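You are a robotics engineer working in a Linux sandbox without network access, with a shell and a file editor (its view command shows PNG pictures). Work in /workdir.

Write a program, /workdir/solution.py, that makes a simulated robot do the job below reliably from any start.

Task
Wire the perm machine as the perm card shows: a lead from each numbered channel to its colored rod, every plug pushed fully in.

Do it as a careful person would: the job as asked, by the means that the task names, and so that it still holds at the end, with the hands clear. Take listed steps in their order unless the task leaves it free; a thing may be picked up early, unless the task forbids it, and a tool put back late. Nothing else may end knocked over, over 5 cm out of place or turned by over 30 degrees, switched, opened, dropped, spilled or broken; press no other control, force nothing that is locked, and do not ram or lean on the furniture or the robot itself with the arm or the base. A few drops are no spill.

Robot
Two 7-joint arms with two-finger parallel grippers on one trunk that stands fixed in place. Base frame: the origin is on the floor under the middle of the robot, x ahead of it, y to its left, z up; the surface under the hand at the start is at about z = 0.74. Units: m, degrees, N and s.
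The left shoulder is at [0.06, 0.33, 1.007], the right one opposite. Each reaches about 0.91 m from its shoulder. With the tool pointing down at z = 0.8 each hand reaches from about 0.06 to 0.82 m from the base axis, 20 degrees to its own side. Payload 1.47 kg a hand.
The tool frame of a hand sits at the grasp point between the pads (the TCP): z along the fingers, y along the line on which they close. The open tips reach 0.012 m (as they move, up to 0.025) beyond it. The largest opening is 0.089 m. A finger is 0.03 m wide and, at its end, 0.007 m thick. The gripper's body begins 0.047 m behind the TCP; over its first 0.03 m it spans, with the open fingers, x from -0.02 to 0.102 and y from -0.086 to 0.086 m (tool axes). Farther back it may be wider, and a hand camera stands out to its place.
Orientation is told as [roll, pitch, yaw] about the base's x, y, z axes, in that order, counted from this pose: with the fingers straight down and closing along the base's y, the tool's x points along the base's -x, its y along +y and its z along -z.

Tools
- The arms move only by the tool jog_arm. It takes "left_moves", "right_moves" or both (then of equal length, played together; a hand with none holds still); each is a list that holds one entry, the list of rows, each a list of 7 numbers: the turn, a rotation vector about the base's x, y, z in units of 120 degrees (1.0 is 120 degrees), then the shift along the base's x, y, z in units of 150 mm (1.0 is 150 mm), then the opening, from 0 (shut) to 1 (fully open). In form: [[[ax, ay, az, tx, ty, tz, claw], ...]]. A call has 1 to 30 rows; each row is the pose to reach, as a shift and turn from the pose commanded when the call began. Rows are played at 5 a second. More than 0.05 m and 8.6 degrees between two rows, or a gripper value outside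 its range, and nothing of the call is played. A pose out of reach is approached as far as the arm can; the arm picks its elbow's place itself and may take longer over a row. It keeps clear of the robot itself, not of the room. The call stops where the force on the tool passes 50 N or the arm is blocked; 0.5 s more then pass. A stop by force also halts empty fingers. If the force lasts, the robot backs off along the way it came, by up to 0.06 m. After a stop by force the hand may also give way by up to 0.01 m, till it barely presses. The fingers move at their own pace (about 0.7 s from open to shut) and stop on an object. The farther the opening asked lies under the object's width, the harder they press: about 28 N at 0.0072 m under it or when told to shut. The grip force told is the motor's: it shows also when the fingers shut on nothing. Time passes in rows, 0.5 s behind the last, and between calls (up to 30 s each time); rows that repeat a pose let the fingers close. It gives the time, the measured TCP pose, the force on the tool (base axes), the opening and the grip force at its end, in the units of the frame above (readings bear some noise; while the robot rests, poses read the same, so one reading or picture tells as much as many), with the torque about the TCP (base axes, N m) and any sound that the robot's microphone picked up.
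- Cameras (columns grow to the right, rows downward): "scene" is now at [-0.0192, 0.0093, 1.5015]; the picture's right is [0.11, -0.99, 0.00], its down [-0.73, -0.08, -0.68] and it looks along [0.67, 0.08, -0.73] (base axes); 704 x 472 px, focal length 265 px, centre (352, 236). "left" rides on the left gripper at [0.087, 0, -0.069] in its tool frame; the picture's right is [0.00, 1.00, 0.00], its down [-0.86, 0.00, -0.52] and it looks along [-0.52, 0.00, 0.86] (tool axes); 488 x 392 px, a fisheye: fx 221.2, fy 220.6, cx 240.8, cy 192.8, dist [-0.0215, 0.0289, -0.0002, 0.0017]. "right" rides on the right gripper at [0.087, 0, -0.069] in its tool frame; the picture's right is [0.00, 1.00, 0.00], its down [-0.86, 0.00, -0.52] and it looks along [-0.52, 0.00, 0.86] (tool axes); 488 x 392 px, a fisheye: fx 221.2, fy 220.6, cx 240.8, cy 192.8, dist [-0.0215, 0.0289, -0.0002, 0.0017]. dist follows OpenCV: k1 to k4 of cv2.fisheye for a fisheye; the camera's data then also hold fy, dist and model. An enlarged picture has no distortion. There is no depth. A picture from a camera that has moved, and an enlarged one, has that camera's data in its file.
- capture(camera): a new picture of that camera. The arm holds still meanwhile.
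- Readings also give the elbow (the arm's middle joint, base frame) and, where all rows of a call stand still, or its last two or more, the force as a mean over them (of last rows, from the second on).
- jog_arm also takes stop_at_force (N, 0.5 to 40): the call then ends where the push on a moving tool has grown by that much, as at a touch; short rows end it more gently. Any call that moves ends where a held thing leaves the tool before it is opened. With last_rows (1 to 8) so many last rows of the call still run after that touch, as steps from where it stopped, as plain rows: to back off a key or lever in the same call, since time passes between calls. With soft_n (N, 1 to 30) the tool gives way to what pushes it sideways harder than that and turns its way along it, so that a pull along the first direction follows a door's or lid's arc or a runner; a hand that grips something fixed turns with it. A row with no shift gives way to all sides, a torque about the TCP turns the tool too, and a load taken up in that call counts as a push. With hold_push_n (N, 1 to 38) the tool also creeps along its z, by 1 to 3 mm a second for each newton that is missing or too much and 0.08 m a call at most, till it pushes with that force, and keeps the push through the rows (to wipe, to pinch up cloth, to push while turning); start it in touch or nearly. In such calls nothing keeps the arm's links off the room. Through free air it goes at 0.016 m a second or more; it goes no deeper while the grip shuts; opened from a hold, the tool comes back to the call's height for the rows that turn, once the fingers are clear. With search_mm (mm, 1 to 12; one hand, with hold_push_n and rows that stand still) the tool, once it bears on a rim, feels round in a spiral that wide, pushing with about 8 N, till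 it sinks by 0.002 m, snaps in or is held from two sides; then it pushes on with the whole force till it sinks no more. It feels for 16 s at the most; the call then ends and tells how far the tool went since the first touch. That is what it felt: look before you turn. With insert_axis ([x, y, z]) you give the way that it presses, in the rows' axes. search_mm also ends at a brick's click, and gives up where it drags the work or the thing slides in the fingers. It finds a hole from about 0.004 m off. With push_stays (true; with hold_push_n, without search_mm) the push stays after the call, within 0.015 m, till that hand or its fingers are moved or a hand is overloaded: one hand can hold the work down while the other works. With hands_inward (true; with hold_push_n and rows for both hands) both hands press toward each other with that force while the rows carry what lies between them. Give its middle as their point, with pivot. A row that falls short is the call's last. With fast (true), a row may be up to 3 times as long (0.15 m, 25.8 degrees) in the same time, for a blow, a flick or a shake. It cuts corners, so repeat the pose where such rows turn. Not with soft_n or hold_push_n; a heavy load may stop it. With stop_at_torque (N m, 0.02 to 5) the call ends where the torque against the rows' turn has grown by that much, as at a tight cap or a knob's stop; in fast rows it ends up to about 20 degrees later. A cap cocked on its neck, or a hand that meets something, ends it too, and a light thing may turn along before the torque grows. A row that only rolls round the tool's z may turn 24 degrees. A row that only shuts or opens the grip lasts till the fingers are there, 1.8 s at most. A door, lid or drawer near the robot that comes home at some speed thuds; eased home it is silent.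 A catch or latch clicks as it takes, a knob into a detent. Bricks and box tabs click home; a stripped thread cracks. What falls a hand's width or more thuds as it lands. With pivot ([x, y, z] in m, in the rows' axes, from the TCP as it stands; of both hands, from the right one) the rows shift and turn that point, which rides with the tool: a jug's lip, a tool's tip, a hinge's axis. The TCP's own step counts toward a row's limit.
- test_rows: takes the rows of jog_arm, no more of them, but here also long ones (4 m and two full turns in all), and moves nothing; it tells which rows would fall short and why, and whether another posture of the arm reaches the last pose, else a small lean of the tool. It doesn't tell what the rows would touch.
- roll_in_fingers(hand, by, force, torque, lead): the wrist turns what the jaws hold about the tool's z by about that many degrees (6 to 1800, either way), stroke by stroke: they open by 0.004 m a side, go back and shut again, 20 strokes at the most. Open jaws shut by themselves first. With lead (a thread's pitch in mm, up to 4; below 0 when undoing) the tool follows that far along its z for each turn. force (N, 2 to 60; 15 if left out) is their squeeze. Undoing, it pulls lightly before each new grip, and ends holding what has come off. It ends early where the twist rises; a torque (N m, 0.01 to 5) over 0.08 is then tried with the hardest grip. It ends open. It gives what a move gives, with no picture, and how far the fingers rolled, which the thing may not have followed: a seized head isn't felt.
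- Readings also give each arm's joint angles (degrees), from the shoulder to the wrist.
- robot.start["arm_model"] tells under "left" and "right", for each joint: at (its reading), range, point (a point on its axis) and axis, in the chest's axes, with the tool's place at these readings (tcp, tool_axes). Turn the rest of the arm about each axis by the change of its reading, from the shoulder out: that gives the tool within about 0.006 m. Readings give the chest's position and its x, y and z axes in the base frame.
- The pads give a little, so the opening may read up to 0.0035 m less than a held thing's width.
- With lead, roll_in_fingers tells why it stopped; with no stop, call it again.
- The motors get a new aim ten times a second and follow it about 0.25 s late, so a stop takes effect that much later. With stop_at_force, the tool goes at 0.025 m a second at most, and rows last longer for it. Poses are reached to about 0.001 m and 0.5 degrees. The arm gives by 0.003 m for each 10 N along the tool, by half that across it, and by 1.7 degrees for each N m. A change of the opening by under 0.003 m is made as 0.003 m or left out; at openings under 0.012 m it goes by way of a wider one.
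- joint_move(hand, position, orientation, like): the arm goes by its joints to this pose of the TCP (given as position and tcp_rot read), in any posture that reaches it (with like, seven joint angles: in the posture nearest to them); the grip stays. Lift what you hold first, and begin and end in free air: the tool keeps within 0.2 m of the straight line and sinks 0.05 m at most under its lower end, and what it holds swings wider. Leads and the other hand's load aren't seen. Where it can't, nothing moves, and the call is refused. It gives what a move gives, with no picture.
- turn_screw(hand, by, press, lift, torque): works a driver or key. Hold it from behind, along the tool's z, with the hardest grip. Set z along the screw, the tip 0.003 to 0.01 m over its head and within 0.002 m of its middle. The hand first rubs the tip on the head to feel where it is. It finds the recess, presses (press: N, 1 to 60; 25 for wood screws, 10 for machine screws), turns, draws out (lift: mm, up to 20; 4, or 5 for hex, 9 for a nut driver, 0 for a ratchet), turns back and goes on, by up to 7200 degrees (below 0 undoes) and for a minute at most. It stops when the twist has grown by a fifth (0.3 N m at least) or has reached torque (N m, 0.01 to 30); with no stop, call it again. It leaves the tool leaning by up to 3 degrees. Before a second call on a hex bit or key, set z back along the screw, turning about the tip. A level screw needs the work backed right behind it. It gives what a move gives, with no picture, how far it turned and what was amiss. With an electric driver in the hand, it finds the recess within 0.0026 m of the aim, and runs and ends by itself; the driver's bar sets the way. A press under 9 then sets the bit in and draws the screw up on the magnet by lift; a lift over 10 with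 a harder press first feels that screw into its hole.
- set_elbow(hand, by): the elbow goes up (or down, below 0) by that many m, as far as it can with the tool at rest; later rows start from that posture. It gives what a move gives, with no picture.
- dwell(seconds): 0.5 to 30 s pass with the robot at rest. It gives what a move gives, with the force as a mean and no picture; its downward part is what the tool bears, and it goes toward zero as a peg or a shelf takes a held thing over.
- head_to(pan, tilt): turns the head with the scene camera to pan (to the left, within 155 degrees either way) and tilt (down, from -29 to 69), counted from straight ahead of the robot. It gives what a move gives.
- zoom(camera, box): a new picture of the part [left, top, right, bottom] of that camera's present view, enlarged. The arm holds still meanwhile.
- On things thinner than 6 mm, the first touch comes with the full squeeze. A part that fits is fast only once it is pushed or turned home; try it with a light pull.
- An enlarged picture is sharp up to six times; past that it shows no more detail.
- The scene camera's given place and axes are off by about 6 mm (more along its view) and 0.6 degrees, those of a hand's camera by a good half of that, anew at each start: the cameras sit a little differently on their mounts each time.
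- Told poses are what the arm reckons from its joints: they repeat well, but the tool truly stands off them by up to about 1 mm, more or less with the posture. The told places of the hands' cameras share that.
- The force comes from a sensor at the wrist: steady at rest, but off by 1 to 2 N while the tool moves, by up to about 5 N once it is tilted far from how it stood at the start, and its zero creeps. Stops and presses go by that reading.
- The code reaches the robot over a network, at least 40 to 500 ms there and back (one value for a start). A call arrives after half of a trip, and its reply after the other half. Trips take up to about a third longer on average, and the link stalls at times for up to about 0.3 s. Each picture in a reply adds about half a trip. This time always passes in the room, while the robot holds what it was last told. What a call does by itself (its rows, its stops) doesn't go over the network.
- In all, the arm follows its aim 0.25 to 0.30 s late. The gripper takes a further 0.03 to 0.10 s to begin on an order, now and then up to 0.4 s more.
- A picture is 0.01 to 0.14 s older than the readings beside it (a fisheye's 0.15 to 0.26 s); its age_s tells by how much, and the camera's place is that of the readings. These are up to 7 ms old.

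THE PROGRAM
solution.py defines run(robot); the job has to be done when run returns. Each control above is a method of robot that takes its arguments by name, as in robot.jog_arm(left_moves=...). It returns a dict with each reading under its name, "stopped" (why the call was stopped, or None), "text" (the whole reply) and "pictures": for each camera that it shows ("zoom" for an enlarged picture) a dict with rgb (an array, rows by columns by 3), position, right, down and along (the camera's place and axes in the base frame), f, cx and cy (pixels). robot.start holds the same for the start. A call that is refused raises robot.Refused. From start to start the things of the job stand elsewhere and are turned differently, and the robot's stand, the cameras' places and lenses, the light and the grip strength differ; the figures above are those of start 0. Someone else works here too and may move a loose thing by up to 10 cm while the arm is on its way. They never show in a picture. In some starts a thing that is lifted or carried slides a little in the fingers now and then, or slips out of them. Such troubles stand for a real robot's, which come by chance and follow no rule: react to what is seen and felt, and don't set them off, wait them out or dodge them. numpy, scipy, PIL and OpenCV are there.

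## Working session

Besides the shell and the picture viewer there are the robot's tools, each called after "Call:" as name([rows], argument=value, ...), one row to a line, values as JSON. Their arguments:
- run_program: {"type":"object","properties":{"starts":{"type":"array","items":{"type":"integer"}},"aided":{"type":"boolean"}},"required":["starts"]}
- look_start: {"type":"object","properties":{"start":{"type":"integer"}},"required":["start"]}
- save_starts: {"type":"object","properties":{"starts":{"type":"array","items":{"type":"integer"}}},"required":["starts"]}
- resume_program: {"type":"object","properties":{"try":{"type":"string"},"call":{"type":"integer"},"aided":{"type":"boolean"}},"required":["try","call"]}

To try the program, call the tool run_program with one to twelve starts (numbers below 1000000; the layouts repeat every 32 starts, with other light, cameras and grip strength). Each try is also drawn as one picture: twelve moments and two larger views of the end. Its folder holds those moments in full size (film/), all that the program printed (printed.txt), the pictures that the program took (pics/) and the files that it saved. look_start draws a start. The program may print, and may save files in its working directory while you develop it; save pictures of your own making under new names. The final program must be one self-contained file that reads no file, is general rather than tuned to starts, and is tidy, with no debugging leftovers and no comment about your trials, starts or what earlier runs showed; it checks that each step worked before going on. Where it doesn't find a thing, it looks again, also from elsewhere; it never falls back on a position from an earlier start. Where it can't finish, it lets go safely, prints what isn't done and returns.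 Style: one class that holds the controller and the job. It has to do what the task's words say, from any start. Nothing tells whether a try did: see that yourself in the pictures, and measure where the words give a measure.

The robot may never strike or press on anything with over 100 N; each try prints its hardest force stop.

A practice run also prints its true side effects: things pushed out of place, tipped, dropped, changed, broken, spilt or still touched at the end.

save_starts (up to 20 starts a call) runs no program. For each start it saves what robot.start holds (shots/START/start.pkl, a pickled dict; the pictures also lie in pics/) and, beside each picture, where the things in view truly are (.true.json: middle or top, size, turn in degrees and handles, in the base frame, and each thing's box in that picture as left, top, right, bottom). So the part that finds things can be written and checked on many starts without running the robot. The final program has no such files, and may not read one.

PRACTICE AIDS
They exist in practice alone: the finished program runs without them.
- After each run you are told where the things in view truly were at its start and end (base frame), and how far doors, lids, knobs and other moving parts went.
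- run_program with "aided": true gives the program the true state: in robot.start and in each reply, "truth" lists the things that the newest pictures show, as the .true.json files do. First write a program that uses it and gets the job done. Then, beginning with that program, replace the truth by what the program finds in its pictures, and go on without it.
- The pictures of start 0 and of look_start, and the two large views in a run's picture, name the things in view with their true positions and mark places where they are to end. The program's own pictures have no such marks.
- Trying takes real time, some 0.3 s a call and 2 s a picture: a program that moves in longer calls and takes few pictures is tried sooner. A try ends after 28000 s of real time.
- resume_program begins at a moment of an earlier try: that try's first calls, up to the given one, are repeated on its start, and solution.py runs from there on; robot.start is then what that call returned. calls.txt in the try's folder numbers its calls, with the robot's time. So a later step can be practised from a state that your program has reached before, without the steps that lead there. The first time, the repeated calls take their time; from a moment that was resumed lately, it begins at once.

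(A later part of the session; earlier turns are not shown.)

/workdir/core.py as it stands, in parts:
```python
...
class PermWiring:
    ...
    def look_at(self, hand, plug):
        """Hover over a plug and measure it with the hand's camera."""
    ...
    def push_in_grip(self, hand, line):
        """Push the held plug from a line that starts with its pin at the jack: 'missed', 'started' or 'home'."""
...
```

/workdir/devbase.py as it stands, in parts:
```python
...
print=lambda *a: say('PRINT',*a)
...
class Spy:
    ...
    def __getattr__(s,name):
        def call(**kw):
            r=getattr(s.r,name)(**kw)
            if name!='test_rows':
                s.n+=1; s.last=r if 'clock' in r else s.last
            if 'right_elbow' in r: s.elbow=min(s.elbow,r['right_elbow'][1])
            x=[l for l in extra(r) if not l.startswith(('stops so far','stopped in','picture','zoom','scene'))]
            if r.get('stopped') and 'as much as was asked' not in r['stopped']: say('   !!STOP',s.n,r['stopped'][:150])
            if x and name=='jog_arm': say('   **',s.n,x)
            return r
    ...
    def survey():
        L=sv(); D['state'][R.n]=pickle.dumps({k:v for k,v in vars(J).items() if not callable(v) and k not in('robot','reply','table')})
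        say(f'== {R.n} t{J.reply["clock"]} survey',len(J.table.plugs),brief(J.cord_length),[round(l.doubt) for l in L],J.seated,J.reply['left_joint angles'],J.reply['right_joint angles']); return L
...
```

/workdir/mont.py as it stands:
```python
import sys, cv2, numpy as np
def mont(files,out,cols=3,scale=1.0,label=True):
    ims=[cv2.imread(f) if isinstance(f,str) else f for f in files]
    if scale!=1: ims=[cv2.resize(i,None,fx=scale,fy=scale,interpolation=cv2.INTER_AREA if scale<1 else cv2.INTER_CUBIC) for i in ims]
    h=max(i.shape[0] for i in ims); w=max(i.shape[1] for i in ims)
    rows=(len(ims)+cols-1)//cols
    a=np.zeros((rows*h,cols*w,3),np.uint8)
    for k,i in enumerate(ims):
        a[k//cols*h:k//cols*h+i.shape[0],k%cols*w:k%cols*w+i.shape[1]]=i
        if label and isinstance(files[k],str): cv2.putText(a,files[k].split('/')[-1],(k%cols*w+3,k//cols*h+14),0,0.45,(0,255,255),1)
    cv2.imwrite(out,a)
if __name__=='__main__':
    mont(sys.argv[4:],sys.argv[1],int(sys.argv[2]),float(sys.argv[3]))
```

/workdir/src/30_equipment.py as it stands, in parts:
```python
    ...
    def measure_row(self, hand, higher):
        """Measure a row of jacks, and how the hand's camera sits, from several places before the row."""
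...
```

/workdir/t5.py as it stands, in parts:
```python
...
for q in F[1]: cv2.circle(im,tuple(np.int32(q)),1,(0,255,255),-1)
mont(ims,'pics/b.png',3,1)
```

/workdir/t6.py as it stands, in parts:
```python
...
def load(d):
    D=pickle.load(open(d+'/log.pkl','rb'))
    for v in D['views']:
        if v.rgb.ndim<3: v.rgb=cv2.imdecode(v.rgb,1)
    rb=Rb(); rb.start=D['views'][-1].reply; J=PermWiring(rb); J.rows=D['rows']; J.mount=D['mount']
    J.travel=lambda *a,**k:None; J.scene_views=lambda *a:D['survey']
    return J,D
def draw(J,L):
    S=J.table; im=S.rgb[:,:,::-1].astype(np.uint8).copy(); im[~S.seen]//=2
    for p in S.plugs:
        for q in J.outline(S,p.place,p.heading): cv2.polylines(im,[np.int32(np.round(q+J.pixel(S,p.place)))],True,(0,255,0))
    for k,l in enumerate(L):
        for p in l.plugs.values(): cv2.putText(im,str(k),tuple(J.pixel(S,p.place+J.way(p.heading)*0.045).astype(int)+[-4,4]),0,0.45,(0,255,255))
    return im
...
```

```bash
cd /workdir; cat > short.sh <<'E'
#!/bin/bash
# short.sh run : the notable lines of a log
grep -v -E 'heard: snap|touch_down|look_at|choose|plug_in .*None|measure_row' $1/log.txt | grep -v -E 'plan_grasp.*square=True behind=0.005|take .* -> True|tug .*True|push_in_grip.*home' | sed -E 's/ \[-?[0-9.]+(, -?[0-9.]+){6}\]//g; s/\[\([0-9.,-]+\) R\]//' | cut -c1-${2:-170}
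E
chmod +x short.sh; ./short.sh runs/023_start8; cat runs/023_start8/printed.txt
```

```text
0-1 t2.8 reposture [left] -> None
1-2 t5.0 reposture [right] -> None
== 39 t36.9 survey 14 0.576 {'left': set(), 'right': set()}
41-41 t48.4 plan_grasp  -> {square=False behind=0.005 floor=0 roll=-24 heading=91.04 opening=0.021 depth=-0.000129}
39-47 t59.0 take [left {place=(0.6244,0.2489,0.7470) score=0.7612 heading=88.08}] -> False w 0.014
47-51 t66.9 lay_down [left] -> {place=(0.5543,0.2349,0.7470) heading=90.01}
56-57 t74.6 gauge [left] -> 0.0008 w 0.0137
63-64 t87.1 gauge [right] -> 0.0016 w 0.0137
   force 72 ['tug', 'wire'] {'left': [0.1, -2.5, 0.4], 'right': [0.1, 2.9, -0.1]}
74-75 t100.8 gauge [right] -> 0.0006 w 0.0137
76-77 t102.2 gauge [left] -> -1.076e-16 w 0.0137
   push left -1.1/-0 0.6/-0 1.2/2 3.3/4 4.8/8 7.6/8 8.4/12S 8.5/19 off [ 0.6 -2.4] w 0.0132
88-90 t115.0 standing_out [left 1] -> 0.0026
91-92 t116.5 gauge [right] -> -0.0008 w 0.0137
   push right -1.3/-0 0.8/1 1.4/3 2.8/7 3.4/10 4.0/14 4.5/17 5.9/22 9.3/19S 9.5/26 off [-0.3 -0.3] w 0.0137
105-107 t130.0 standing_out [right 0] -> 0.0016
== 115 t133.6 survey 12 0.576 [8, 8, 6, 10, 8, 9] {'left': {1}, 'right': {0}}
120-121 t149.7 gauge [left] -> 0.001 w 0.0137
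127-128 t160.5 gauge [right] -> 0.0018 w 0.0137
   force 136 ['tug', 'wire'] {'left': [0.2, -3.5, 0.3], 'right': [0.1, 3.7, -0.5]}
138-139 t174.6 gauge [right] -> -1.076e-16 w 0.0137
140-141 t176.0 gauge [left] -> 0.0002 w 0.0137
   push left -1.5/0 0.3/0 1.9/2 3.5/4 5.3/8 7.1/6 8.2/19S 8.5/25 off [-0.1 -0.9] w 0.0137
   force 152 ['grip', 'plug_in'] {'left': [-5.3, -0.1, 1.5]}
152-154 t188.0 standing_out [left 3] -> 0.0034
   !!STOP 168 stopped in row 1 (left hand): the arm was blocked; the commanded pose is now the measured one
   push left -10.0/4 -9.8/9 -7.5/11 -7.4/18 -7.4/23 -7.3/30 -6.7/34 -3.8/34 -3.3/34 -2.0/34 -0.4/35 0.3/3 off [ 0.1 -0.2] w 0.0084
154-170 t204.7 push_from_behind [left 3] -> None
170-172 t205.9 standing_out [left 3] -> 0.0002
173-174 t207.4 gauge [right] -> -1.076e-16 w 0.0137
   push right -1.2/0 0.4/1 1.4/4 2.9/7 3.8/10 4.5/14 5.2/17 9.4/16S 9.5/24 off [-0.4 -0.1] w 0.0137
186-188 t220.1 standing_out [right 1] -> 0.001
== 196 t223.7 survey 10 0.576 [7, 7, 10, 8, 10] {'left': {1, 3}, 'right': {0, 1}}
201-202 t237.6 gauge [left] -> 0.0008 w 0.0137
208-209 t247.9 gauge [right] -> 0.001 w 0.0137
   force 217 ['tug', 'wire'] {'left': [-0.2, -3.1, 0.4], 'right': [0.4, 2.6, -0.2]}
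219-220 t261.3 gauge [right] -> 0.0002 w 0.0137
221-222 t262.7 gauge [left] -> -1.076e-16 w 0.0137
   push left -0.4/-0 1.3/2 3.2/6 4.9/8 5.7/12 8.2/12 8.8/20S 8.6/30 off [ 0.  -0.7] w 0.0137
   force 233 ['grip', 'plug_in'] {'left': [-6.5, 0.4, 3.2]}
233-235 t274.8 standing_out [left 0] -> 0.0024
236-237 t276.2 gauge [right] -> -0.0004 w 0.0137
   push right -2.0/0 -0.2/1 0.6/3 2.0/7 3.5/11 4.0/14 5.2/20 9.3/17S 9.4/22 off [-0.3 -0.2] w 0.0137
249-251 t288.9 standing_out [right 2] -> -1.076e-16
252-253 t294.3 reposture [left] -> None
== 260 t294.3 survey 8 0.576 [8, 9, 10, 10] {'left': {0, 1, 3}, 'right': {0, 1, 2}}
265-266 t308.2 gauge [left] -> 0.0002 w 0.0137
272-273 t319.1 gauge [right] -> 0.002 w 0.0137
   force 281 ['tug', 'wire'] {'left': [-0.5, -2.5, 0.2], 'right': [-0.1, 3.0, 0.3]}
283-284 t332.7 gauge [right] -> -0.0002 w 0.0137
285-286 t334.1 gauge [left] -> -0.0018 w 0.0132
   push left -0.9/0 1.0/0 1.5/4 1.4/9 1.5/15 off [-0.8 -0.6] w 0.0132
287-292 t339.7 push_in_grip [left ] -> missed
   push left -0.9/-0 1.1/0 1.6/4 1.5/9 1.6/14 off [-0.8 -0.8] w 0.0132
295-300 t346.9 push_in_grip [left ] -> missed
   push left -1.1/0 1.2/0 2.0/3 4.0/3 5.2/8 6.1/11 7.0/13 9.6/17S 10.5/18 10.7/23 off [-0.7 -1.3] w 0.0132
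315-317 t363.3 standing_out [left 5] -> 0.0008
318-319 t364.7 gauge [right] -> -0.0004 w 0.0137
   push right -2.0/-0 0.3/0 1.4/3 2.3/4 4.0/10 5.0/13 7.7/12 9.5/18S 9.5/24 off [-0.2 -0.4] w 0.0137
331-333 t377.5 standing_out [right 3] -> -0.0006
334-335 t386.1 reposture [right] -> None
== 342 t386.1 survey 6 0.576 [9, 8, 11] {'left': {0, 1, 3, 5}, 'right': {0, 1, 2, 3}}
347-348 t400.4 gauge [left] -> -0.0004 w 0.0137
354-355 t411.3 gauge [right] -> 0.0006 w 0.0137
   force 363 ['tug', 'wire'] {'left': [-0.5, -3.1, 0.0], 'right': [0.1, 3.8, 0.3]}
365-366 t424.9 gauge [right] -> 0.0006 w 0.0137
367-368 t426.3 gauge [left] -> -0.0002 w 0.0137
   push left -2.0/-0 0.4/0 1.9/2 3.2/5 4.4/9 5.6/13 8.6/12 9.9/16S 10.0/26 off [ 0.  -0.6] w 0.0137
380-382 t439.8 standing_out [left 2] -> 0.0018
383-384 t441.2 gauge [right] -> -0.001 w 0.0137
   push right -1.0/-0 0.6/1 1.5/4 2.6/8 3.8/9 4.6/15 5.5/18 9.2/17S 9.1/23 off [ 0.  -0.3] w 0.0137
396-398 t453.9 standing_out [right 4] -> 0.002
== 406 t457.3 survey 4 0.576 [9, 10] {'left': {0, 1, 2, 3, 5}, 'right': {0, 1, 2, 3, 4}}
411-412 t470.8 gauge [left] -> 0.0006 w 0.0137
418-419 t481.2 gauge [right] -> -0.0006 w 0.0137
   force 427 ['tug', 'wire'] {'left': [-0.4, -3.2, -0.3], 'right': [0.6, 3.9, 0.2]}
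429-430 t495.1 gauge [right] -> 0.0002 w 0.0137
432-433 t497.4 gauge [left] -> -1.076e-16 w 0.0137
   push left -0.9/-0 1.1/0 2.4/1 3.2/4 4.6/5 6.1/11 7.9/10 8.5/16S 8.7/23 off [-0.7 -2.3] w 0.0137
445-447 t510.9 standing_out [left 6] -> 0.0036
   push left -8.9/4 -8.8/10 -7.3/11 -6.9/17 -6.6/23 -6.7/28 -6.2/33 -3.6/34 -2.3/34 0.3/35 0.6/37 off [-0.3  0.1] w 0.0084
447-462 t526.1 push_from_behind [left 6] -> None
462-464 t527.4 standing_out [left 6] -> -0.0002
465-466 t528.8 gauge [right] -> 0.0004 w 0.0137
   push right -1.5/0 -0.3/3 0.9/6 2.1/10 2.9/13 3.7/19 7.3/16S 7.8/22 off [-0.1 -0.6] w 0.0137
477-479 t540.8 standing_out [right 5] -> 0.0022
== 487 t544.3 survey 2 0.576 [9] {'left': {0, 1, 2, 3, 5, 6}, 'right': {0, 1, 2, 3, 4, 5}}
492-493 t556.8 gauge [left] -> 0.0008 w 0.0137
499-500 t566.7 gauge [right] -> 0.001 w 0.0137
   force 507 ['tug', 'wire'] {'left': [-0.1, -2.3, -0.5], 'right': [0.4, 2.7, 0.5]}
509-510 t579.3 gauge [right] -> 0.0002 w 0.0137
511-512 t580.7 gauge [left] -> -0.0002 w 0.0137
   push left -0.3/-0 1.6/0 2.9/5 4.0/8 5.0/11 5.9/16 8.9/13S 9.4/21 8.6/39 off [ 0.1 -1.3] w 0.0137
   force 524 ['grip', 'plug_in'] {'left': [-6.9, -1.3, -0.2]}
524-526 t595.0 standing_out [left 4] -> 0.0034
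   push left -9.1/5 -9.2/10 -9.2/15 -6.7/18 -6.5/23 -5.9/29 -5.1/34 -2.8/35 -2.1/35 0.5/35 0.6/37 off [-0.2 -0.2] w 0.0084
526-541 t610.2 push_from_behind [left 4] -> None
541-543 t611.5 standing_out [left 4] -> -0.001
544-545 t612.9 gauge [right] -> -0.004 w 0.0137
543-545 t612.9 plug_in [right 6] SETBACK a plug slid or slipped in the fingers
PRINT Setback: a plug slid or slipped in the fingers
545-549 t622.8 lay_down [right] -> {place=(0.5795,-0.2751,0.7470) heading=-89.81}
== 559 t628.8 survey 1 0.576 [] {'left': {0, 1, 2, 3, 4, 5, 6}, 'right': {0, 1, 2, 3, 4, 5}}
564-565 t640.9 gauge [right] -> 0.0014 w 0.0137
   force 579 ['tug', 'finish'] {'right': [0.8, 2.2, 0.6]}
   force 580 ['tug', 'finish'] {'right': [1.3, 3.6, 0.3]}
583-584 t667.2 gauge [right] -> 0.0008 w 0.0137
   push right -1.7/0 -0.4/3 0.9/6 2.0/9 3.0/14 3.8/17 6.8/16S 8.1/23 8.3/30 off [ 0.1 -0.3] w 0.0137
596-598 t680.1 standing_out [right 6] -> 0.001
559-598 t680.1 finish  -> None
598-600 t685.1 standing_out [left 0] -> 0.0022
600-602 t686.3 standing_out [left 1] -> 0.0028
602-604 t687.6 standing_out [left 2] -> 0.0012
604-606 t688.8 standing_out [left 3] -> -0.0006
606-608 t689.9 standing_out [left 4] -> 0.0004
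608-610 t691.1 standing_out [left 5] -> 0.002
610-612 t692.3 standing_out [left 6] -> -0.0004
613-615 t696.9 standing_out [right 6] -> 0.0012
615-617 t698.1 standing_out [right 5] -> 0.001
617-619 t699.4 standing_out [right 4] -> 0.0006
619-621 t700.6 standing_out [right 3] -> 0.0008
621-623 t701.8 standing_out [right 2] -> -0.0004
623-625 t703.0 standing_out [right 1] -> -0.0004
625-627 t704.2 standing_out [right 0] -> -0.0014
PRINT All leads are wired as the card shows.
END {'left': {0, 1, 2, 3, 4, 5, 6}, 'right': {0, 1, 2, 3, 4, 5, 6}} elbow -0.4871 rows [array([0.659 , 0.324 , 0.659 , 0.0851]), array([ 0.6594, -0.0347,  0.6602, -0.2746
```

View /workdir/runs/023_start8/film.png

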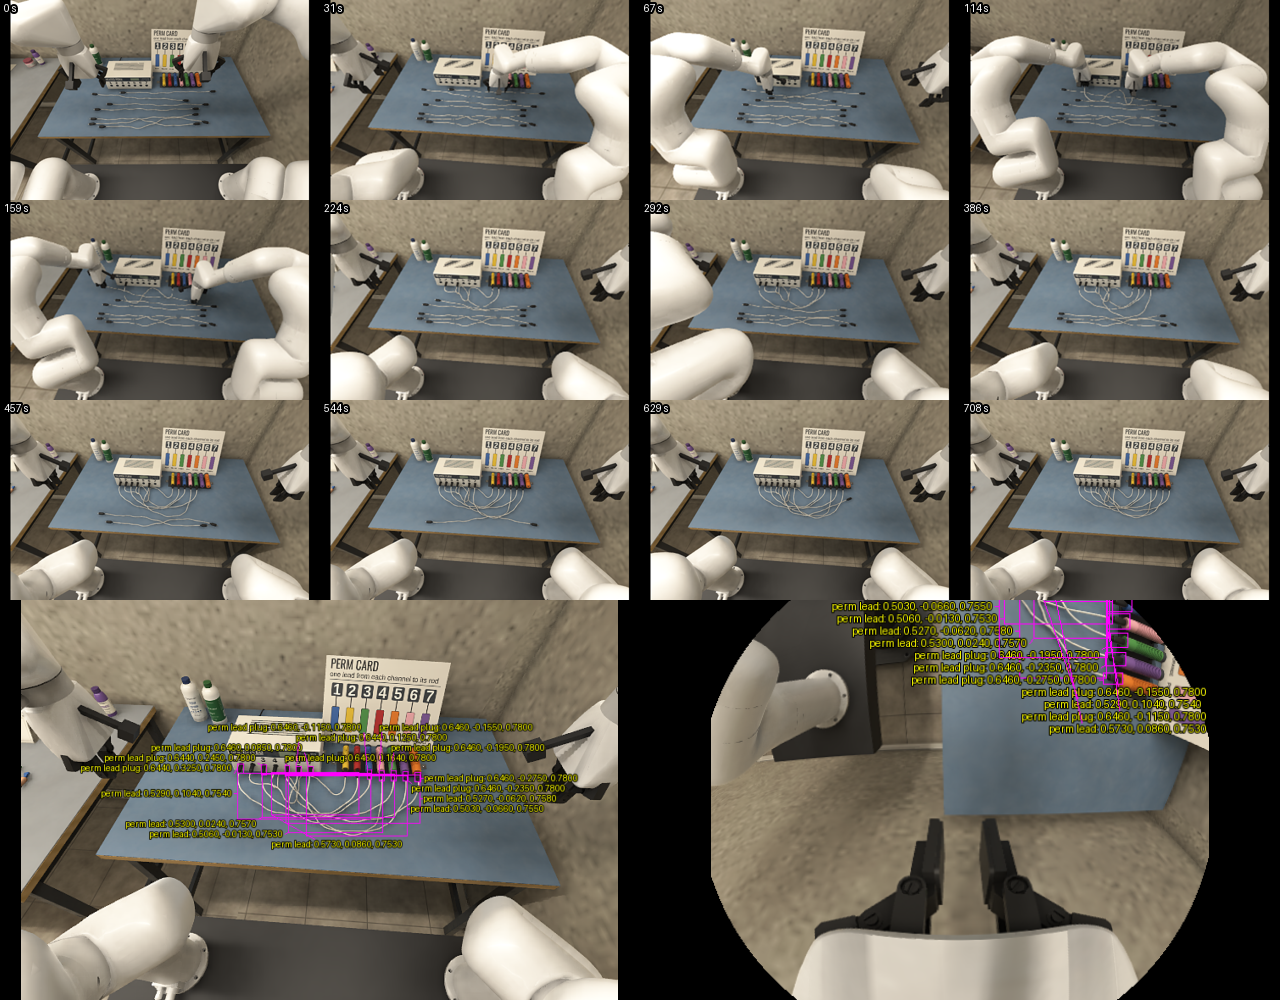

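```bash
cd /workdir && cat > short.sh <<'E'
#!/bin/bash
# short.sh run : the notable lines of a log
grep -v -E 'heard: snap|touch_down|look_at.*img|choose|plug_in .*None|measure_row.*True|PRINT Setback' $1/log.txt | grep -v -E "plan_grasp.*square=True.*floor=0 |take .* -> True|tug .*True|push_in_grip.*home|force [0-9]+ \['tug'|gauge .* -> -?(0.00[01][0-9]*|[0-9.]+e-[0-9]+) w 0.0137|standing_out .* -> (-.*|0.000.*|0.001[0-6]?|[0-9.]+e-[0-9]+)$|push (left|right) .*S.* w 0.0137|reposture" | sed -E 's/ w (0.[0-9]+) \[-?[0-9.]+(, -?[0-9.]+){6}\]/ w \1/; s/(\}\}) \[.*/\1/; s/\[\([0-9.,-]+\) R\]//; s/,0.7470\)/)/g; s/ score=[0-9.]+//g' | cut -c1-${2:-170}
E
./short.sh runs/023_start1 | head -120
```

```text
== 40 t57.0 survey 14 0.578 [5, 6, 11, 10, 6, 6, 8] {'left': set(), 'right': set()} [-17.5, -33.7, -2.8, 125.4, -1.4, 88.4, -109.7] [-2.5, -36.4, -7.7, 126.8, -4.4, 89.6,
45-46 t78.0 gauge [left] -> 0.0024 w 0.0137
49-49 t84.3 plan_grasp  -> {square=False behind=0.009 floor=0 roll=10 heading=-81.09 opening=0.021 depth=0.004022}
47-55 t96.1 take [right {place=(0.5806,-0.1036) heading=-79.42}] -> False w 0.014
55-59 t105.7 lay_down [right] -> {place=(0.4845,-0.0358) heading=-89.84}
   push left -1.9/-0 0.1/2 1.7/6 3.1/9 3.7/13 4.5/15 6.3/24 6.8/29 6.1/37 off [ 0.4 -0.6] w 0.0137
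78-87 t144.9 push_in_grip [left ] -> started
   push left -9.7/5 -9.8/10 -9.8/14 -7.2/17S -6.4/22 -5.8/27 -5.4/34 off [0.5 0.1] w 0.0068
89-100 t162.5 push_from_behind [left 1] -> None
== 128 t191.7 survey 12 0.578 [6, 17, 13, 6, 7, 8] {'left': {1}, 'right': {0}}
140-141 t224.4 gauge [right] -> 0.0022 w 0.0137
154-163 t255.0 push_in_grip [left ] -> started
   force 165 ['grip', 'plug_in'] {'left': [-5.5, 0.7, 3.0]}
   push left -9.6/5 -9.6/11 -9.3/15 -6.8/19 -6.9/24 -6.7/31 -5.1/34 -2.6/34 -0.3/38 -0.1/39 off [0.4 0.3] w 0.0085
165-179 t275.6 push_from_behind [left 3] -> None
== 206 t305.1 survey 10 0.578 [12, 10, 7, 9, 9] {'left': {1, 3}, 'right': {0, 1}}
218-219 t340.2 gauge [right] -> 0.0022 w 0.0137
241-243 t372.5 standing_out [left 0] -> 0.0032
   push left -8.7/5 -8.6/8 -6.7/12 -6.5/18 -6.2/24 -6.3/30 -4.8/34 -2.6/34 -0.2/36 -0.0/39 off [0.3 0.4] w 0.0085
243-257 t391.1 push_from_behind [left 0] -> None
== 284 t418.1 survey 7 0.578 [6, 8, 8] {'left': {0, 1, 3}, 'right': {0, 1, 2}}
286-286 t428.9 plan_grasp  -> {square=False behind=0 floor=0 roll=0 heading=87.82 opening=0.021 depth=0.007}
284-290 t438.0 take [left {place=(0.4253,0.3909) heading=83.7}] -> False w 0.0137
290-294 t447.1 lay_down [left] -> {place=(0.4591,0.4342) heading=90.05}
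299-300 t456.0 gauge [left] -> 0.002 w 0.0137
301-303 t461.1 look_at [right {place=(0.4043,-0.2314) heading=-90.49}] SETBACK a plug was not where the head had seen it
301-303 t461.1 take [right {place=(0.4043,-0.2314) heading=-90.49}] SETBACK a plug was not where the head had seen it
303-307 t470.8 lay_down [left] -> {place=(0.4591,0.4342) heading=90.05}
== 319 t480.0 survey 7 0.578 [7, 8, 8] {'left': {0, 1, 3}, 'right': {0, 1, 2}}
357-359 t545.2 standing_out [left 5] -> 0.004
   !!STOP 373 stopped in row 1 (left hand): the arm was blocked; the commanded pose is now the measured one
   push left -9.2/4 -9.2/9 -9.4/14 -7.3/17 -6.0/19 -5.8/27 -5.7/32 -3.3/34 -2.6/34 -1.8/34 -0.7/35 -0.0/3 off [0.1 0. ] w 0.0085
359-375 t566.8 push_from_behind [left 5] -> None
   !!STOP 394 stopped in row 11 (right hand): the arm was blocked; the commanded pose is now the measured one
   ** 394 ['the right forearm leant on something, up to 30 N']
393-394 t590.9 go [{ [(0.3400,-0.4000,1.1000) R]}] SETBACK the left and right hand did not get where it was sent ('(0.4077,0.3762,1.0277)', [-0.4, -0.4, 62.9], [-13.5, -2
   ** 395 ['the right forearm leant on something, up to 17 N']
== 404 t597.7 survey 5 0.578 [6, 9] {'left': {0, 1, 3, 5}, 'right': {0, 1, 2, 3}}
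409-410 t615.2 gauge [left] -> 0.002 w 0.0137
   push left -1.2/0 0.6/1 1.9/3 3.4/5 5.0/9 6.5/13 6.9/20 6.6/29 6.1/36 off [-0.  -0.1] w 0.0137
431-440 t660.3 push_in_grip [left ] -> started
   push left -9.1/5 -9.3/9 -6.8/10S -5.7/15 -5.5/19 off [0.1 0.3] w 0.0068
442-451 t675.2 push_from_behind [left 2] -> None
== 478 t701.5 survey 3 0.578 [8] {'left': {0, 1, 2, 3, 5}, 'right': {0, 1, 2, 3, 4}}
504-513 t761.5 push_in_grip [left ] -> started
   force 515 ['grip', 'plug_in'] {'left': [-5.6, 2.8, 1.3]}
   push left -8.9/4 -8.9/9 -9.0/13 -7.1/17 -6.6/22 -6.4/27 -5.9/33 -3.7/34 -2.8/34 -0.4/34 -0.2/36 off [0.5 0.1] w 0.0085
515-530 t783.2 push_from_behind [left 6] -> None
   !!STOP 548 stopped in row 13 (right hand): the arm was blocked (forearm on something outside); the commanded pose is now the measured one
   ** 548 ['the right forearm leant on something, up to 47 N', 'hardest press of base, trunk or arm so far: 46 N']
547-548 t808.1 go [{ [(0.3400,-0.4000,1.1000) R]}] SETBACK the right hand did not get where it was sent ('(0.3394,0.4399,1.0986)', [-0.4, 0.3, 90.0], [-43.6, -35.9, 14.7,
   ** 549 ['hardest press of base, trunk or arm so far: 46 N']
   ** 558 ['hardest press of base, trunk or arm so far: 46 N']
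   ** 559 ['hardest press of base, trunk or arm so far: 46 N']
   ** 561 ['hardest press of base, trunk or arm so far: 46 N']
   ** 562 ['hardest press of base, trunk or arm so far: 46 N']
   ** 564 ['hardest press of base, trunk or arm so far: 46 N']
   ** 566 ['hardest press of base, trunk or arm so far: 46 N']
   ** 568 ['hardest press of base, trunk or arm so far: 46 N']
   ** 569 ['hardest press of base, trunk or arm so far: 46 N']
   ** 571 ['hardest press of base, trunk or arm so far: 46 N']
   ** 573 ['hardest press of base, trunk or arm so far: 46 N']
   ** 575 ['hardest press of base, trunk or arm so far: 46 N']
   ** 577 ['hardest press of base, trunk or arm so far: 46 N']
557-577 t873.9 search  -> [{place=(0.4584,-0.2024) heading=-84.39} {place=(0.5199,0.3922) heading=-135.8} {place=(0.2420,0.7135) heading=-71.56} {place=(0.2463,0.4408) he
== 577 t873.9 survey 8 0.578 [320, 300, 300, 300] {'left': {0, 1, 2, 3, 5, 6}, 'right': {0, 1, 2, 3, 4, 5}}
   ** 578 ['hardest press of base, trunk or arm so far: 46 N']
577-579 t881.0 look_at [left {place=(0.5199,0.3922) heading=-135.8}] SETBACK a plug was not where the head had seen it
577-579 t881.0 take [left {place=(0.5199,0.3922) heading=-135.8}] SETBACK a plug was not where the head had seen it
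   ** 580 ['hardest press of base, trunk or arm so far: 46 N']
   ** 581 ['hardest press of base, trunk or arm so far: 46 N']
   ** 582 ['hardest press of base, trunk or arm so far: 46 N']
   ** 590 ['hardest press of base, trunk or arm so far: 46 N']
   ** 592 ['hardest press of base, trunk or arm so far: 46 N']
   ** 594 ['hardest press of base, trunk or arm so far: 46 N']
   ** 596 ['hardest press of base, trunk or arm so far: 46 N']
   ** 598 ['hardest press of base, trunk or arm so far: 46 N']
   ** 599 ['hardest press of base, trunk or arm so far: 46 N']
   ** 601 ['hardest press of base, trunk or arm so far: 46 N']
   ** 603 ['hardest press of base, trunk or arm so far: 46 N']
   ** 605 ['hardest press of base, trunk or arm so far: 46 N']
   ** 607 ['hardest press of base, trunk or arm so far: 46 N']
589-607 t940.3 search  -> [{place=(0.4584,-0.2024) heading=-84.43} {place=(0.5194,0.3922) heading=-134.5} {place=(0.4383,0.3959) heading=113.5} {place=(0.4537,0.4058) hea
== 607 t940.3 survey 14 0.578 [320, 306, 300, 300, 300, 129] {'left': {0, 1, 2, 3, 5, 6}, 'right': {0, 1, 2, 3, 4, 5}}
   ** 608 ['hardest press of base, trunk or arm so far: 46 N']
607-609 t946.4 look_at [left {place=(0.4383,0.3959) heading=113.5}] SETBACK a plug was not where the head had seen it
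607-609 t946.4 take [left {place=(0.4383,0.3959) heading=113.5}] SETBACK a plug was not where the head had seen it
   ** 610 ['hardest press of base, trunk or arm so far: 46 N']
   ** 611 ['hardest press of base, trunk or arm so far: 46 N']
   ** 612 ['hardest press of base, trunk or arm so far: 46 N']
   ** 620 ['hardest press of base, trunk or arm so far: 46 N']
   ** 621 ['hardest press of base, trunk or arm so far: 46 N']
619-621 t964.2 go [{}] SETBACK the left hand did not get where it was sent ('(0.5194,0.2419,0.9600)', [0.1, 0.1, 89.9], [-69.2, 1.2, 80.4, 117.9, -1.2, 62.0, -78.3])
619-621 t964.2 search  SETBACK the left hand did not get where it was sent
   ** 622 ['hardest press of base, trunk or arm so far: 46 N']
   ** 630 ['hardest press of base, trunk or arm so far: 46 N']
   ** 632 ['hardest press of base, trunk or arm so far: 46 N']
   ** 634 ['hardest press of base, trunk or arm so far: 46 N']
   ** 636 ['hardest press of base, trunk or arm so far: 46 N']
   ** 638 ['hardest press of base, trunk or arm so far: 46 N']
   ** 640 ['hardest press of base, trunk or arm so far: 46 N']
   ** 642 ['hardest press of base, trunk or arm so far: 46 N']
   ** 644 ['hardest press of base, trunk or arm so far: 46 N']
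   ** 646 ['hardest press of base, trunk or arm so far: 46 N']
   ** 648 ['hardest press of base, trunk or arm so far: 46 N']
629-648 t1018.4 search  -> [{place=(0.4584,-0.2024) heading=-84.43} {place=(0.5197,0.3926) heading=-136.9} {place=(0.1810,0.4560) heading=-11.2} {place=(0.2258,0.7133) he
== 648 t1018.4 survey 10 0.578 [300, 300, 320, 300, 300] {'left': {0, 1, 2, 3, 5, 6}, 'right': {0, 1, 2, 3, 4, 5}}
   ** 649 ['hardest press of base, trunk or arm so far: 46 N']
   ** 650 ['hardest press of base, trunk or arm so far: 46 N']
648-651 t1028.8 look_at [left {place=(0.2146,0.4448) heading=-76.22}] SETBACK a plug was not where the head had seen it
648-651 t1028.8 take [left {place=(0.2146,0.4448) heading=-76.22}] SETBACK a plug was not where the head had seen it
   ** 652 ['hardest press of base, trunk or arm so far: 46 N']
   ** 653 ['hardest press of base, trunk or arm so far: 46 N']
   ** 654 ['hardest press of base, trunk or arm so far: 46 N']
   ** 655 ['hardest press of base, trunk or arm so far: 46 N']
   ** 663 ['hardest press of base, trunk or arm so far: 46 N']
   ** 665 ['hardest press of base, trunk or arm so far: 46 N']
   ** 667 ['hardest press of base, trunk or arm so far: 46 N']
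   ** 669 ['hardest press of base, trunk or arm so far: 46 N']
   ** 671 ['hardest press of base, trunk or arm so far: 46 N']
```

```bash
cd /workdir && sed -i "s/x=\[l for l in extra(r) if not l.startswith((/x=[l for l in extra(r) if not l.startswith(('hardest',/" devbase.py && sed -i "s/heard: snap|/heard: snap|\\\\['hardest|/" short.sh && cat > t9.py <<'E'
import sys
from t6 import *
J,D=load(sys.argv[1]); h=sys.argv[2]; last=None
for v in D['views']:
    if v.n>int(sys.argv[3]): break
    r=v.reply
    if r[h+'_joint angles']!=last and v.caller!='standing_out': print(v.n,v.caller[:6],np.round(r[h+'_position'],2),round(r[h+'_tcp_rot'][2]),np.round(r[h+'_joint angles']).astype(int),np.round(r[h+'_elbow'],2))
    last=r[h+'_joint angles']
E
python3 t9.py runs/023_start1 right 560 | awk 'NR%1==0' | uniq -f1 | grep -v "^.* gauge.* -[89]. " | head -70; grep -A1 -E '^(393|547)-' runs/023_start1/log.txt | cut -c100-400
```

```text
5 scene_ [ 0.34 -0.4   1.1 ] -90 [ -12  -36   -1  127   -1   89 -103] [-0.07 -0.3   1.28]
14 measur [ 0.34 -0.4   1.1 ] -90 [ -12  -36   -1  127   -1   89 -103] [-0.07 -0.3   1.28]
23 measur [ 0.49 -0.14  0.85] 0 [  14    9   10  127   -3   44 -154] [ 0.15 -0.3   1.29]
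25 measur [ 0.54 -0.11  0.84] 0 [  15   20   10  114   -5   47 -152] [ 0.2  -0.28  1.26]
27 measur [ 0.5  -0.05  0.88] 0 [  20   16   14  113   -5   52 -144] [ 0.17 -0.28  1.28]
29 measur [0.54 0.01 0.84] 0 [  24   31   13   97   -9   53 -139] [ 0.23 -0.24  1.23]
31 measur [0.49 0.04 0.85] 0 [  28   26   15  103   -9   52 -133] [ 0.21 -0.24  1.25]
35 scene_ [ 0.34 -0.4   1.1 ] -90 [ -2 -36  -8 127  -4  90 -99] [-0.07 -0.33  1.27]
42 look_a [ 0.34 -0.4   1.1 ] -90 [ -2 -36  -8 127  -4  90 -99] [-0.07 -0.33  1.27]
49 look_a [ 0.58 -0.1   0.84] -79 [ 15  27  10 103  -6  51 -74] [ 0.23 -0.28  1.25]
61 look_a [ 0.48 -0.04  0.83] -90 [ 23  19  12 116  -5  45 -52] [ 0.19 -0.26  1.27]
75 gauge [0.52 0.06 0.81] 0 [  18   40   28   92  -22   54 -126] [ 0.26 -0.24  1.2 ]
104 gauge [0.57 0.06 0.8 ] 0 [  19   47   26   80  -23   58 -130] [ 0.29 -0.23  1.17]
123 scene_ [ 0.34 -0.4   1.1 ] -90 [ -18  -36    2  127    2   89 -106] [-0.06 -0.29  1.27]
130 look_a [ 0.34 -0.4   1.1 ] -90 [ -18  -36    2  127    2   89 -106] [-0.06 -0.29  1.27]
137 look_a [ 0.56 -0.27  0.83] -86 [ -7  18  15 119  -6  44 -83] [ 0.2  -0.33  1.27]
151 gauge [0.52 0.02 0.81] 0 [  10   37   33   98  -24   53 -128] [ 0.26 -0.27  1.22]
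153 gauge [0.52 0.02 0.81] 0 [  10   37   33   98  -24   52 -128] [ 0.26 -0.27  1.22]
183 gauge [0.57 0.02 0.8 ] 0 [  11   44   31   88  -26   56 -130] [ 0.29 -0.26  1.18]
201 scene_ [ 0.34 -0.4   1.1 ] -90 [ -27  -36    9  127    6   90 -111] [-0.05 -0.26  1.27]
215 look_a [ 0.51 -0.12  0.83] -83 [-12  19  38 122 -15  44 -62] [ 0.2  -0.33  1.27]
229 gauge [ 0.52 -0.02  0.81] 0 [  -6   38   47  104  -34   54 -124] [ 0.27 -0.31  1.22]
261 gauge [ 0.57 -0.02  0.8 ] 0 [  -2   45   44   94  -36   57 -127] [ 0.3  -0.3   1.19]
279 scene_ [ 0.34 -0.4   1.1 ] -90 [ -48  -40   21  126   14   92 -121] [-0.03 -0.21  1.26]
286 look_a [ 0.34 -0.4   1.1 ] -90 [ -48  -40   21  126   14   92 -121] [-0.03 -0.21  1.26]
296 look_a [ 0.34 -0.4   1.1 ] -90 [ -47  -40   21  126   14   92 -121] [-0.03 -0.21  1.26]
303 look_a [ 0.4  -0.23  0.83] -90 [-50 -18  68 149  27  42 -94] [ 0.05 -0.24  1.29]
314 scene_ [ 0.34 -0.4   1.1 ] -90 [ -46  -39   20  126   13   92 -120] [-0.03 -0.21  1.27]
321 look_a [ 0.34 -0.4   1.1 ] -90 [ -46  -39   20  126   13   92 -120] [-0.03 -0.21  1.27]
328 look_a [ 0.4  -0.18  0.83] -91 [-53 -17  77 146  27  42 -86] [ 0.06 -0.24  1.29]
342 gauge [ 0.52 -0.06  0.81] 1 [-114  -30  142  110   24   49 -166] [ 0.16 -0.18  1.24]
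344 gauge [ 0.52 -0.06  0.81] 0 [-114  -30  142  111   24   49 -166] [ 0.16 -0.18  1.24]
380 gauge [ 0.57 -0.06  0.8 ] 0 [-120  -38  144  101   28   50 -170] [ 0.2  -0.16  1.21]
399 scene_ [ 0.34 -0.4   1.1 ] -90 [ -12  -36   -1  127   -1   89 -103] [-0.07 -0.3   1.27]
406 look_a [ 0.34 -0.4   1.1 ] -90 [ -12  -36   -1  127   -1   89 -103] [-0.07 -0.3   1.27]
413 look_a [ 0.31 -0.11  0.83] -94 [ -1 -18  45 155  19  40 -58] [ 0.01 -0.29  1.3 ]
428 gauge [ 0.52 -0.1   0.81] 0 [ -18   30   48  116  -31   48 -132] [ 0.24 -0.35  1.24]
455 gauge [ 0.57 -0.1   0.8 ] 0 [ -13   38   44  106  -34   50 -133] [ 0.27 -0.34  1.21]
473 scene_ [ 0.34 -0.4   1.1 ] -90 [ -50  -41   23  127   15   92 -122] [-0.02 -0.2   1.26]
480 look_a [ 0.34 -0.4   1.1 ] -90 [ -50  -41   23  126   14   92 -122] [-0.02 -0.2   1.26]
487 look_a [ 0.31 -0.2   0.83] -101 [-34 -49  66 160  53  59 -92] [-0.09 -0.17  1.21]
491 gauge [ 0.32 -0.2   0.77] -101 [-42 -23  81 162  48  31 -85] [ 0.02 -0.22  1.28]
501 gauge [ 0.52 -0.13  0.81] 0 [-114  -25  135  120   26   44 -176] [ 0.16 -0.2   1.26]
503 gauge [ 0.52 -0.14  0.81] 0 [-114  -25  135  120   26   44 -176] [ 0.16 -0.2   1.26]
534 gauge [ 0.57 -0.13  0.8 ] 0 [-128  -31  146  110   24   46 -176] [ 0.2  -0.2   1.23]
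552 scene_ [ 0.34 -0.4   1.1 ] -90 [ -12  -36   -1  127   -1   89 -103] [-0.07 -0.3   1.27]
560 search [ 0.34 -0.4   1.1 ] -90 [ -12  -36   -1  127   -1   89 -103] [-0.07 -0.3   1.27]
ight hand did not get where it was sent ('(0.4077,0.3762,1.0277)', [-0.4, -0.4, 62.9], [-13.5, -25.3, 5.0, 131.4, 2.1, 73.3, -126.7]) ('(0.4088,-0.2938,1.0233)', [0.4, -0.4, -62.4], [-122.1, 35.3, 139.2, 130.9, -23.1, 77.9, -89.9])


 did not get where it was sent ('(0.3394,0.4399,1.0986)', [-0.4, 0.3, 90.0], [-43.6, -35.9, 14.7, 125.9, 9.0, 88.9, -121.7]) ('(0.3404,-0.3982,1.0973)', [0.3, -0.3, -89.6], [-148.3, 44.2, 152.1, 126.9, -19.4, 93.4, -80.9])
```

View /workdir/runs/023_start1/film.png

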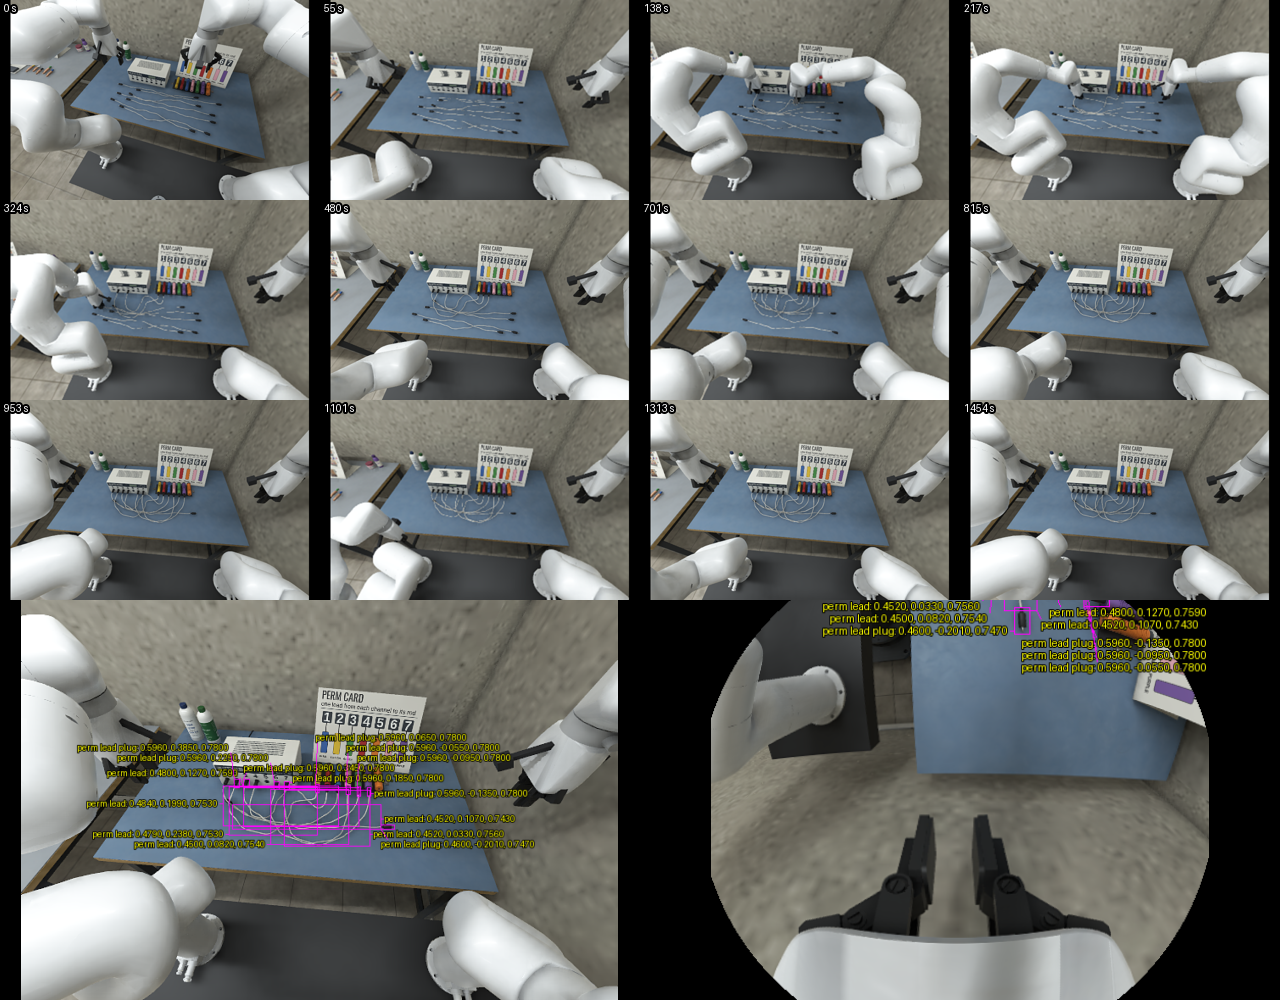

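```bash
cd /workdir && cat > t11.py <<'E'
# survey sheets at given call numbers: t11.py run n...
import sys
from t6 import *
def sv(J,D,n):
    V=[v for v in D['views'] if v.caller in('scene_views','<listcomp>') and v.n<=n]; V=[v for v in V if v.n>V[-1].n-6]
    J.seated=V[0].seated; J.scene_views=lambda *a:V; J.park=lambda:None; J.search=lambda k:k; J.rod_of=[2,0,4,1,6,3,5]
    return J.survey()
if __name__=='__main__':
    J,D=load(sys.argv[1]); J.cord_length=0.577; ims=[]
    for n in map(int,sys.argv[2:]):
        L=sv(J,D,n); print(n,len(J.table.plugs),[round(l.doubt) for l in L],[round(p.score,2) for p in J.table.plugs])
        ims.append(draw(J,L)[90:470,170:1130])
    mont(ims,'pics/a.png',2 if len(ims)>2 else 1,0.8 if len(ims)>2 else 1.3)
E
python3 t11.py runs/023_start1 128 206 284 557; cat > t12.py <<'E'
# raw views: t12.py run n...
import sys
from t6 import *
J,D=load(sys.argv[1]); ims=[]
for v in D['views']:
    if str(v.n) in sys.argv[2:]:
        im=cv2.resize(v.rgb[:,:,::-1],(480,int(480*v.rgb.shape[0]/v.rgb.shape[1]))); cv2.putText(im,f'{v.n} {v.caller} {v.camera}',(5,20),0,0.6,(0,255,255),2); ims.append(im)
mont(ims,'pics/b.png',min(3,len(ims)),1)
E
python3 t12.py runs/023_start1 579 303 560 563 565 567
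```

```text
128 12 [7, 15, 15, 6, 9, 10] [np.float32(0.87), np.float32(0.86), np.float32(0.88), np.float32(0.85), np.float32(0.85), np.float32(0.85), np.float32(0.83), np.float32(0.83), np.float32(0.81), np.float32(0.8), np.float32(0.83), np.float32(0.6)]
206 10 [15, 12, 7, 11, 11] [np.float32(0.88), np.float32(0.86), np.float32(0.88), np.float32(0.84), np.float32(0.85), np.float32(0.85), np.float32(0.82), np.float32(0.82), np.float32(0.83), np.float32(0.65)]
284 7 [7, 9, 10] [np.float32(0.87), np.float32(0.86), np.float32(0.88), np.float32(0.84), np.float32(0.85), np.float32(0.85), np.float32(0.82)]
557 1 [] [np.float32(0.85)]
```

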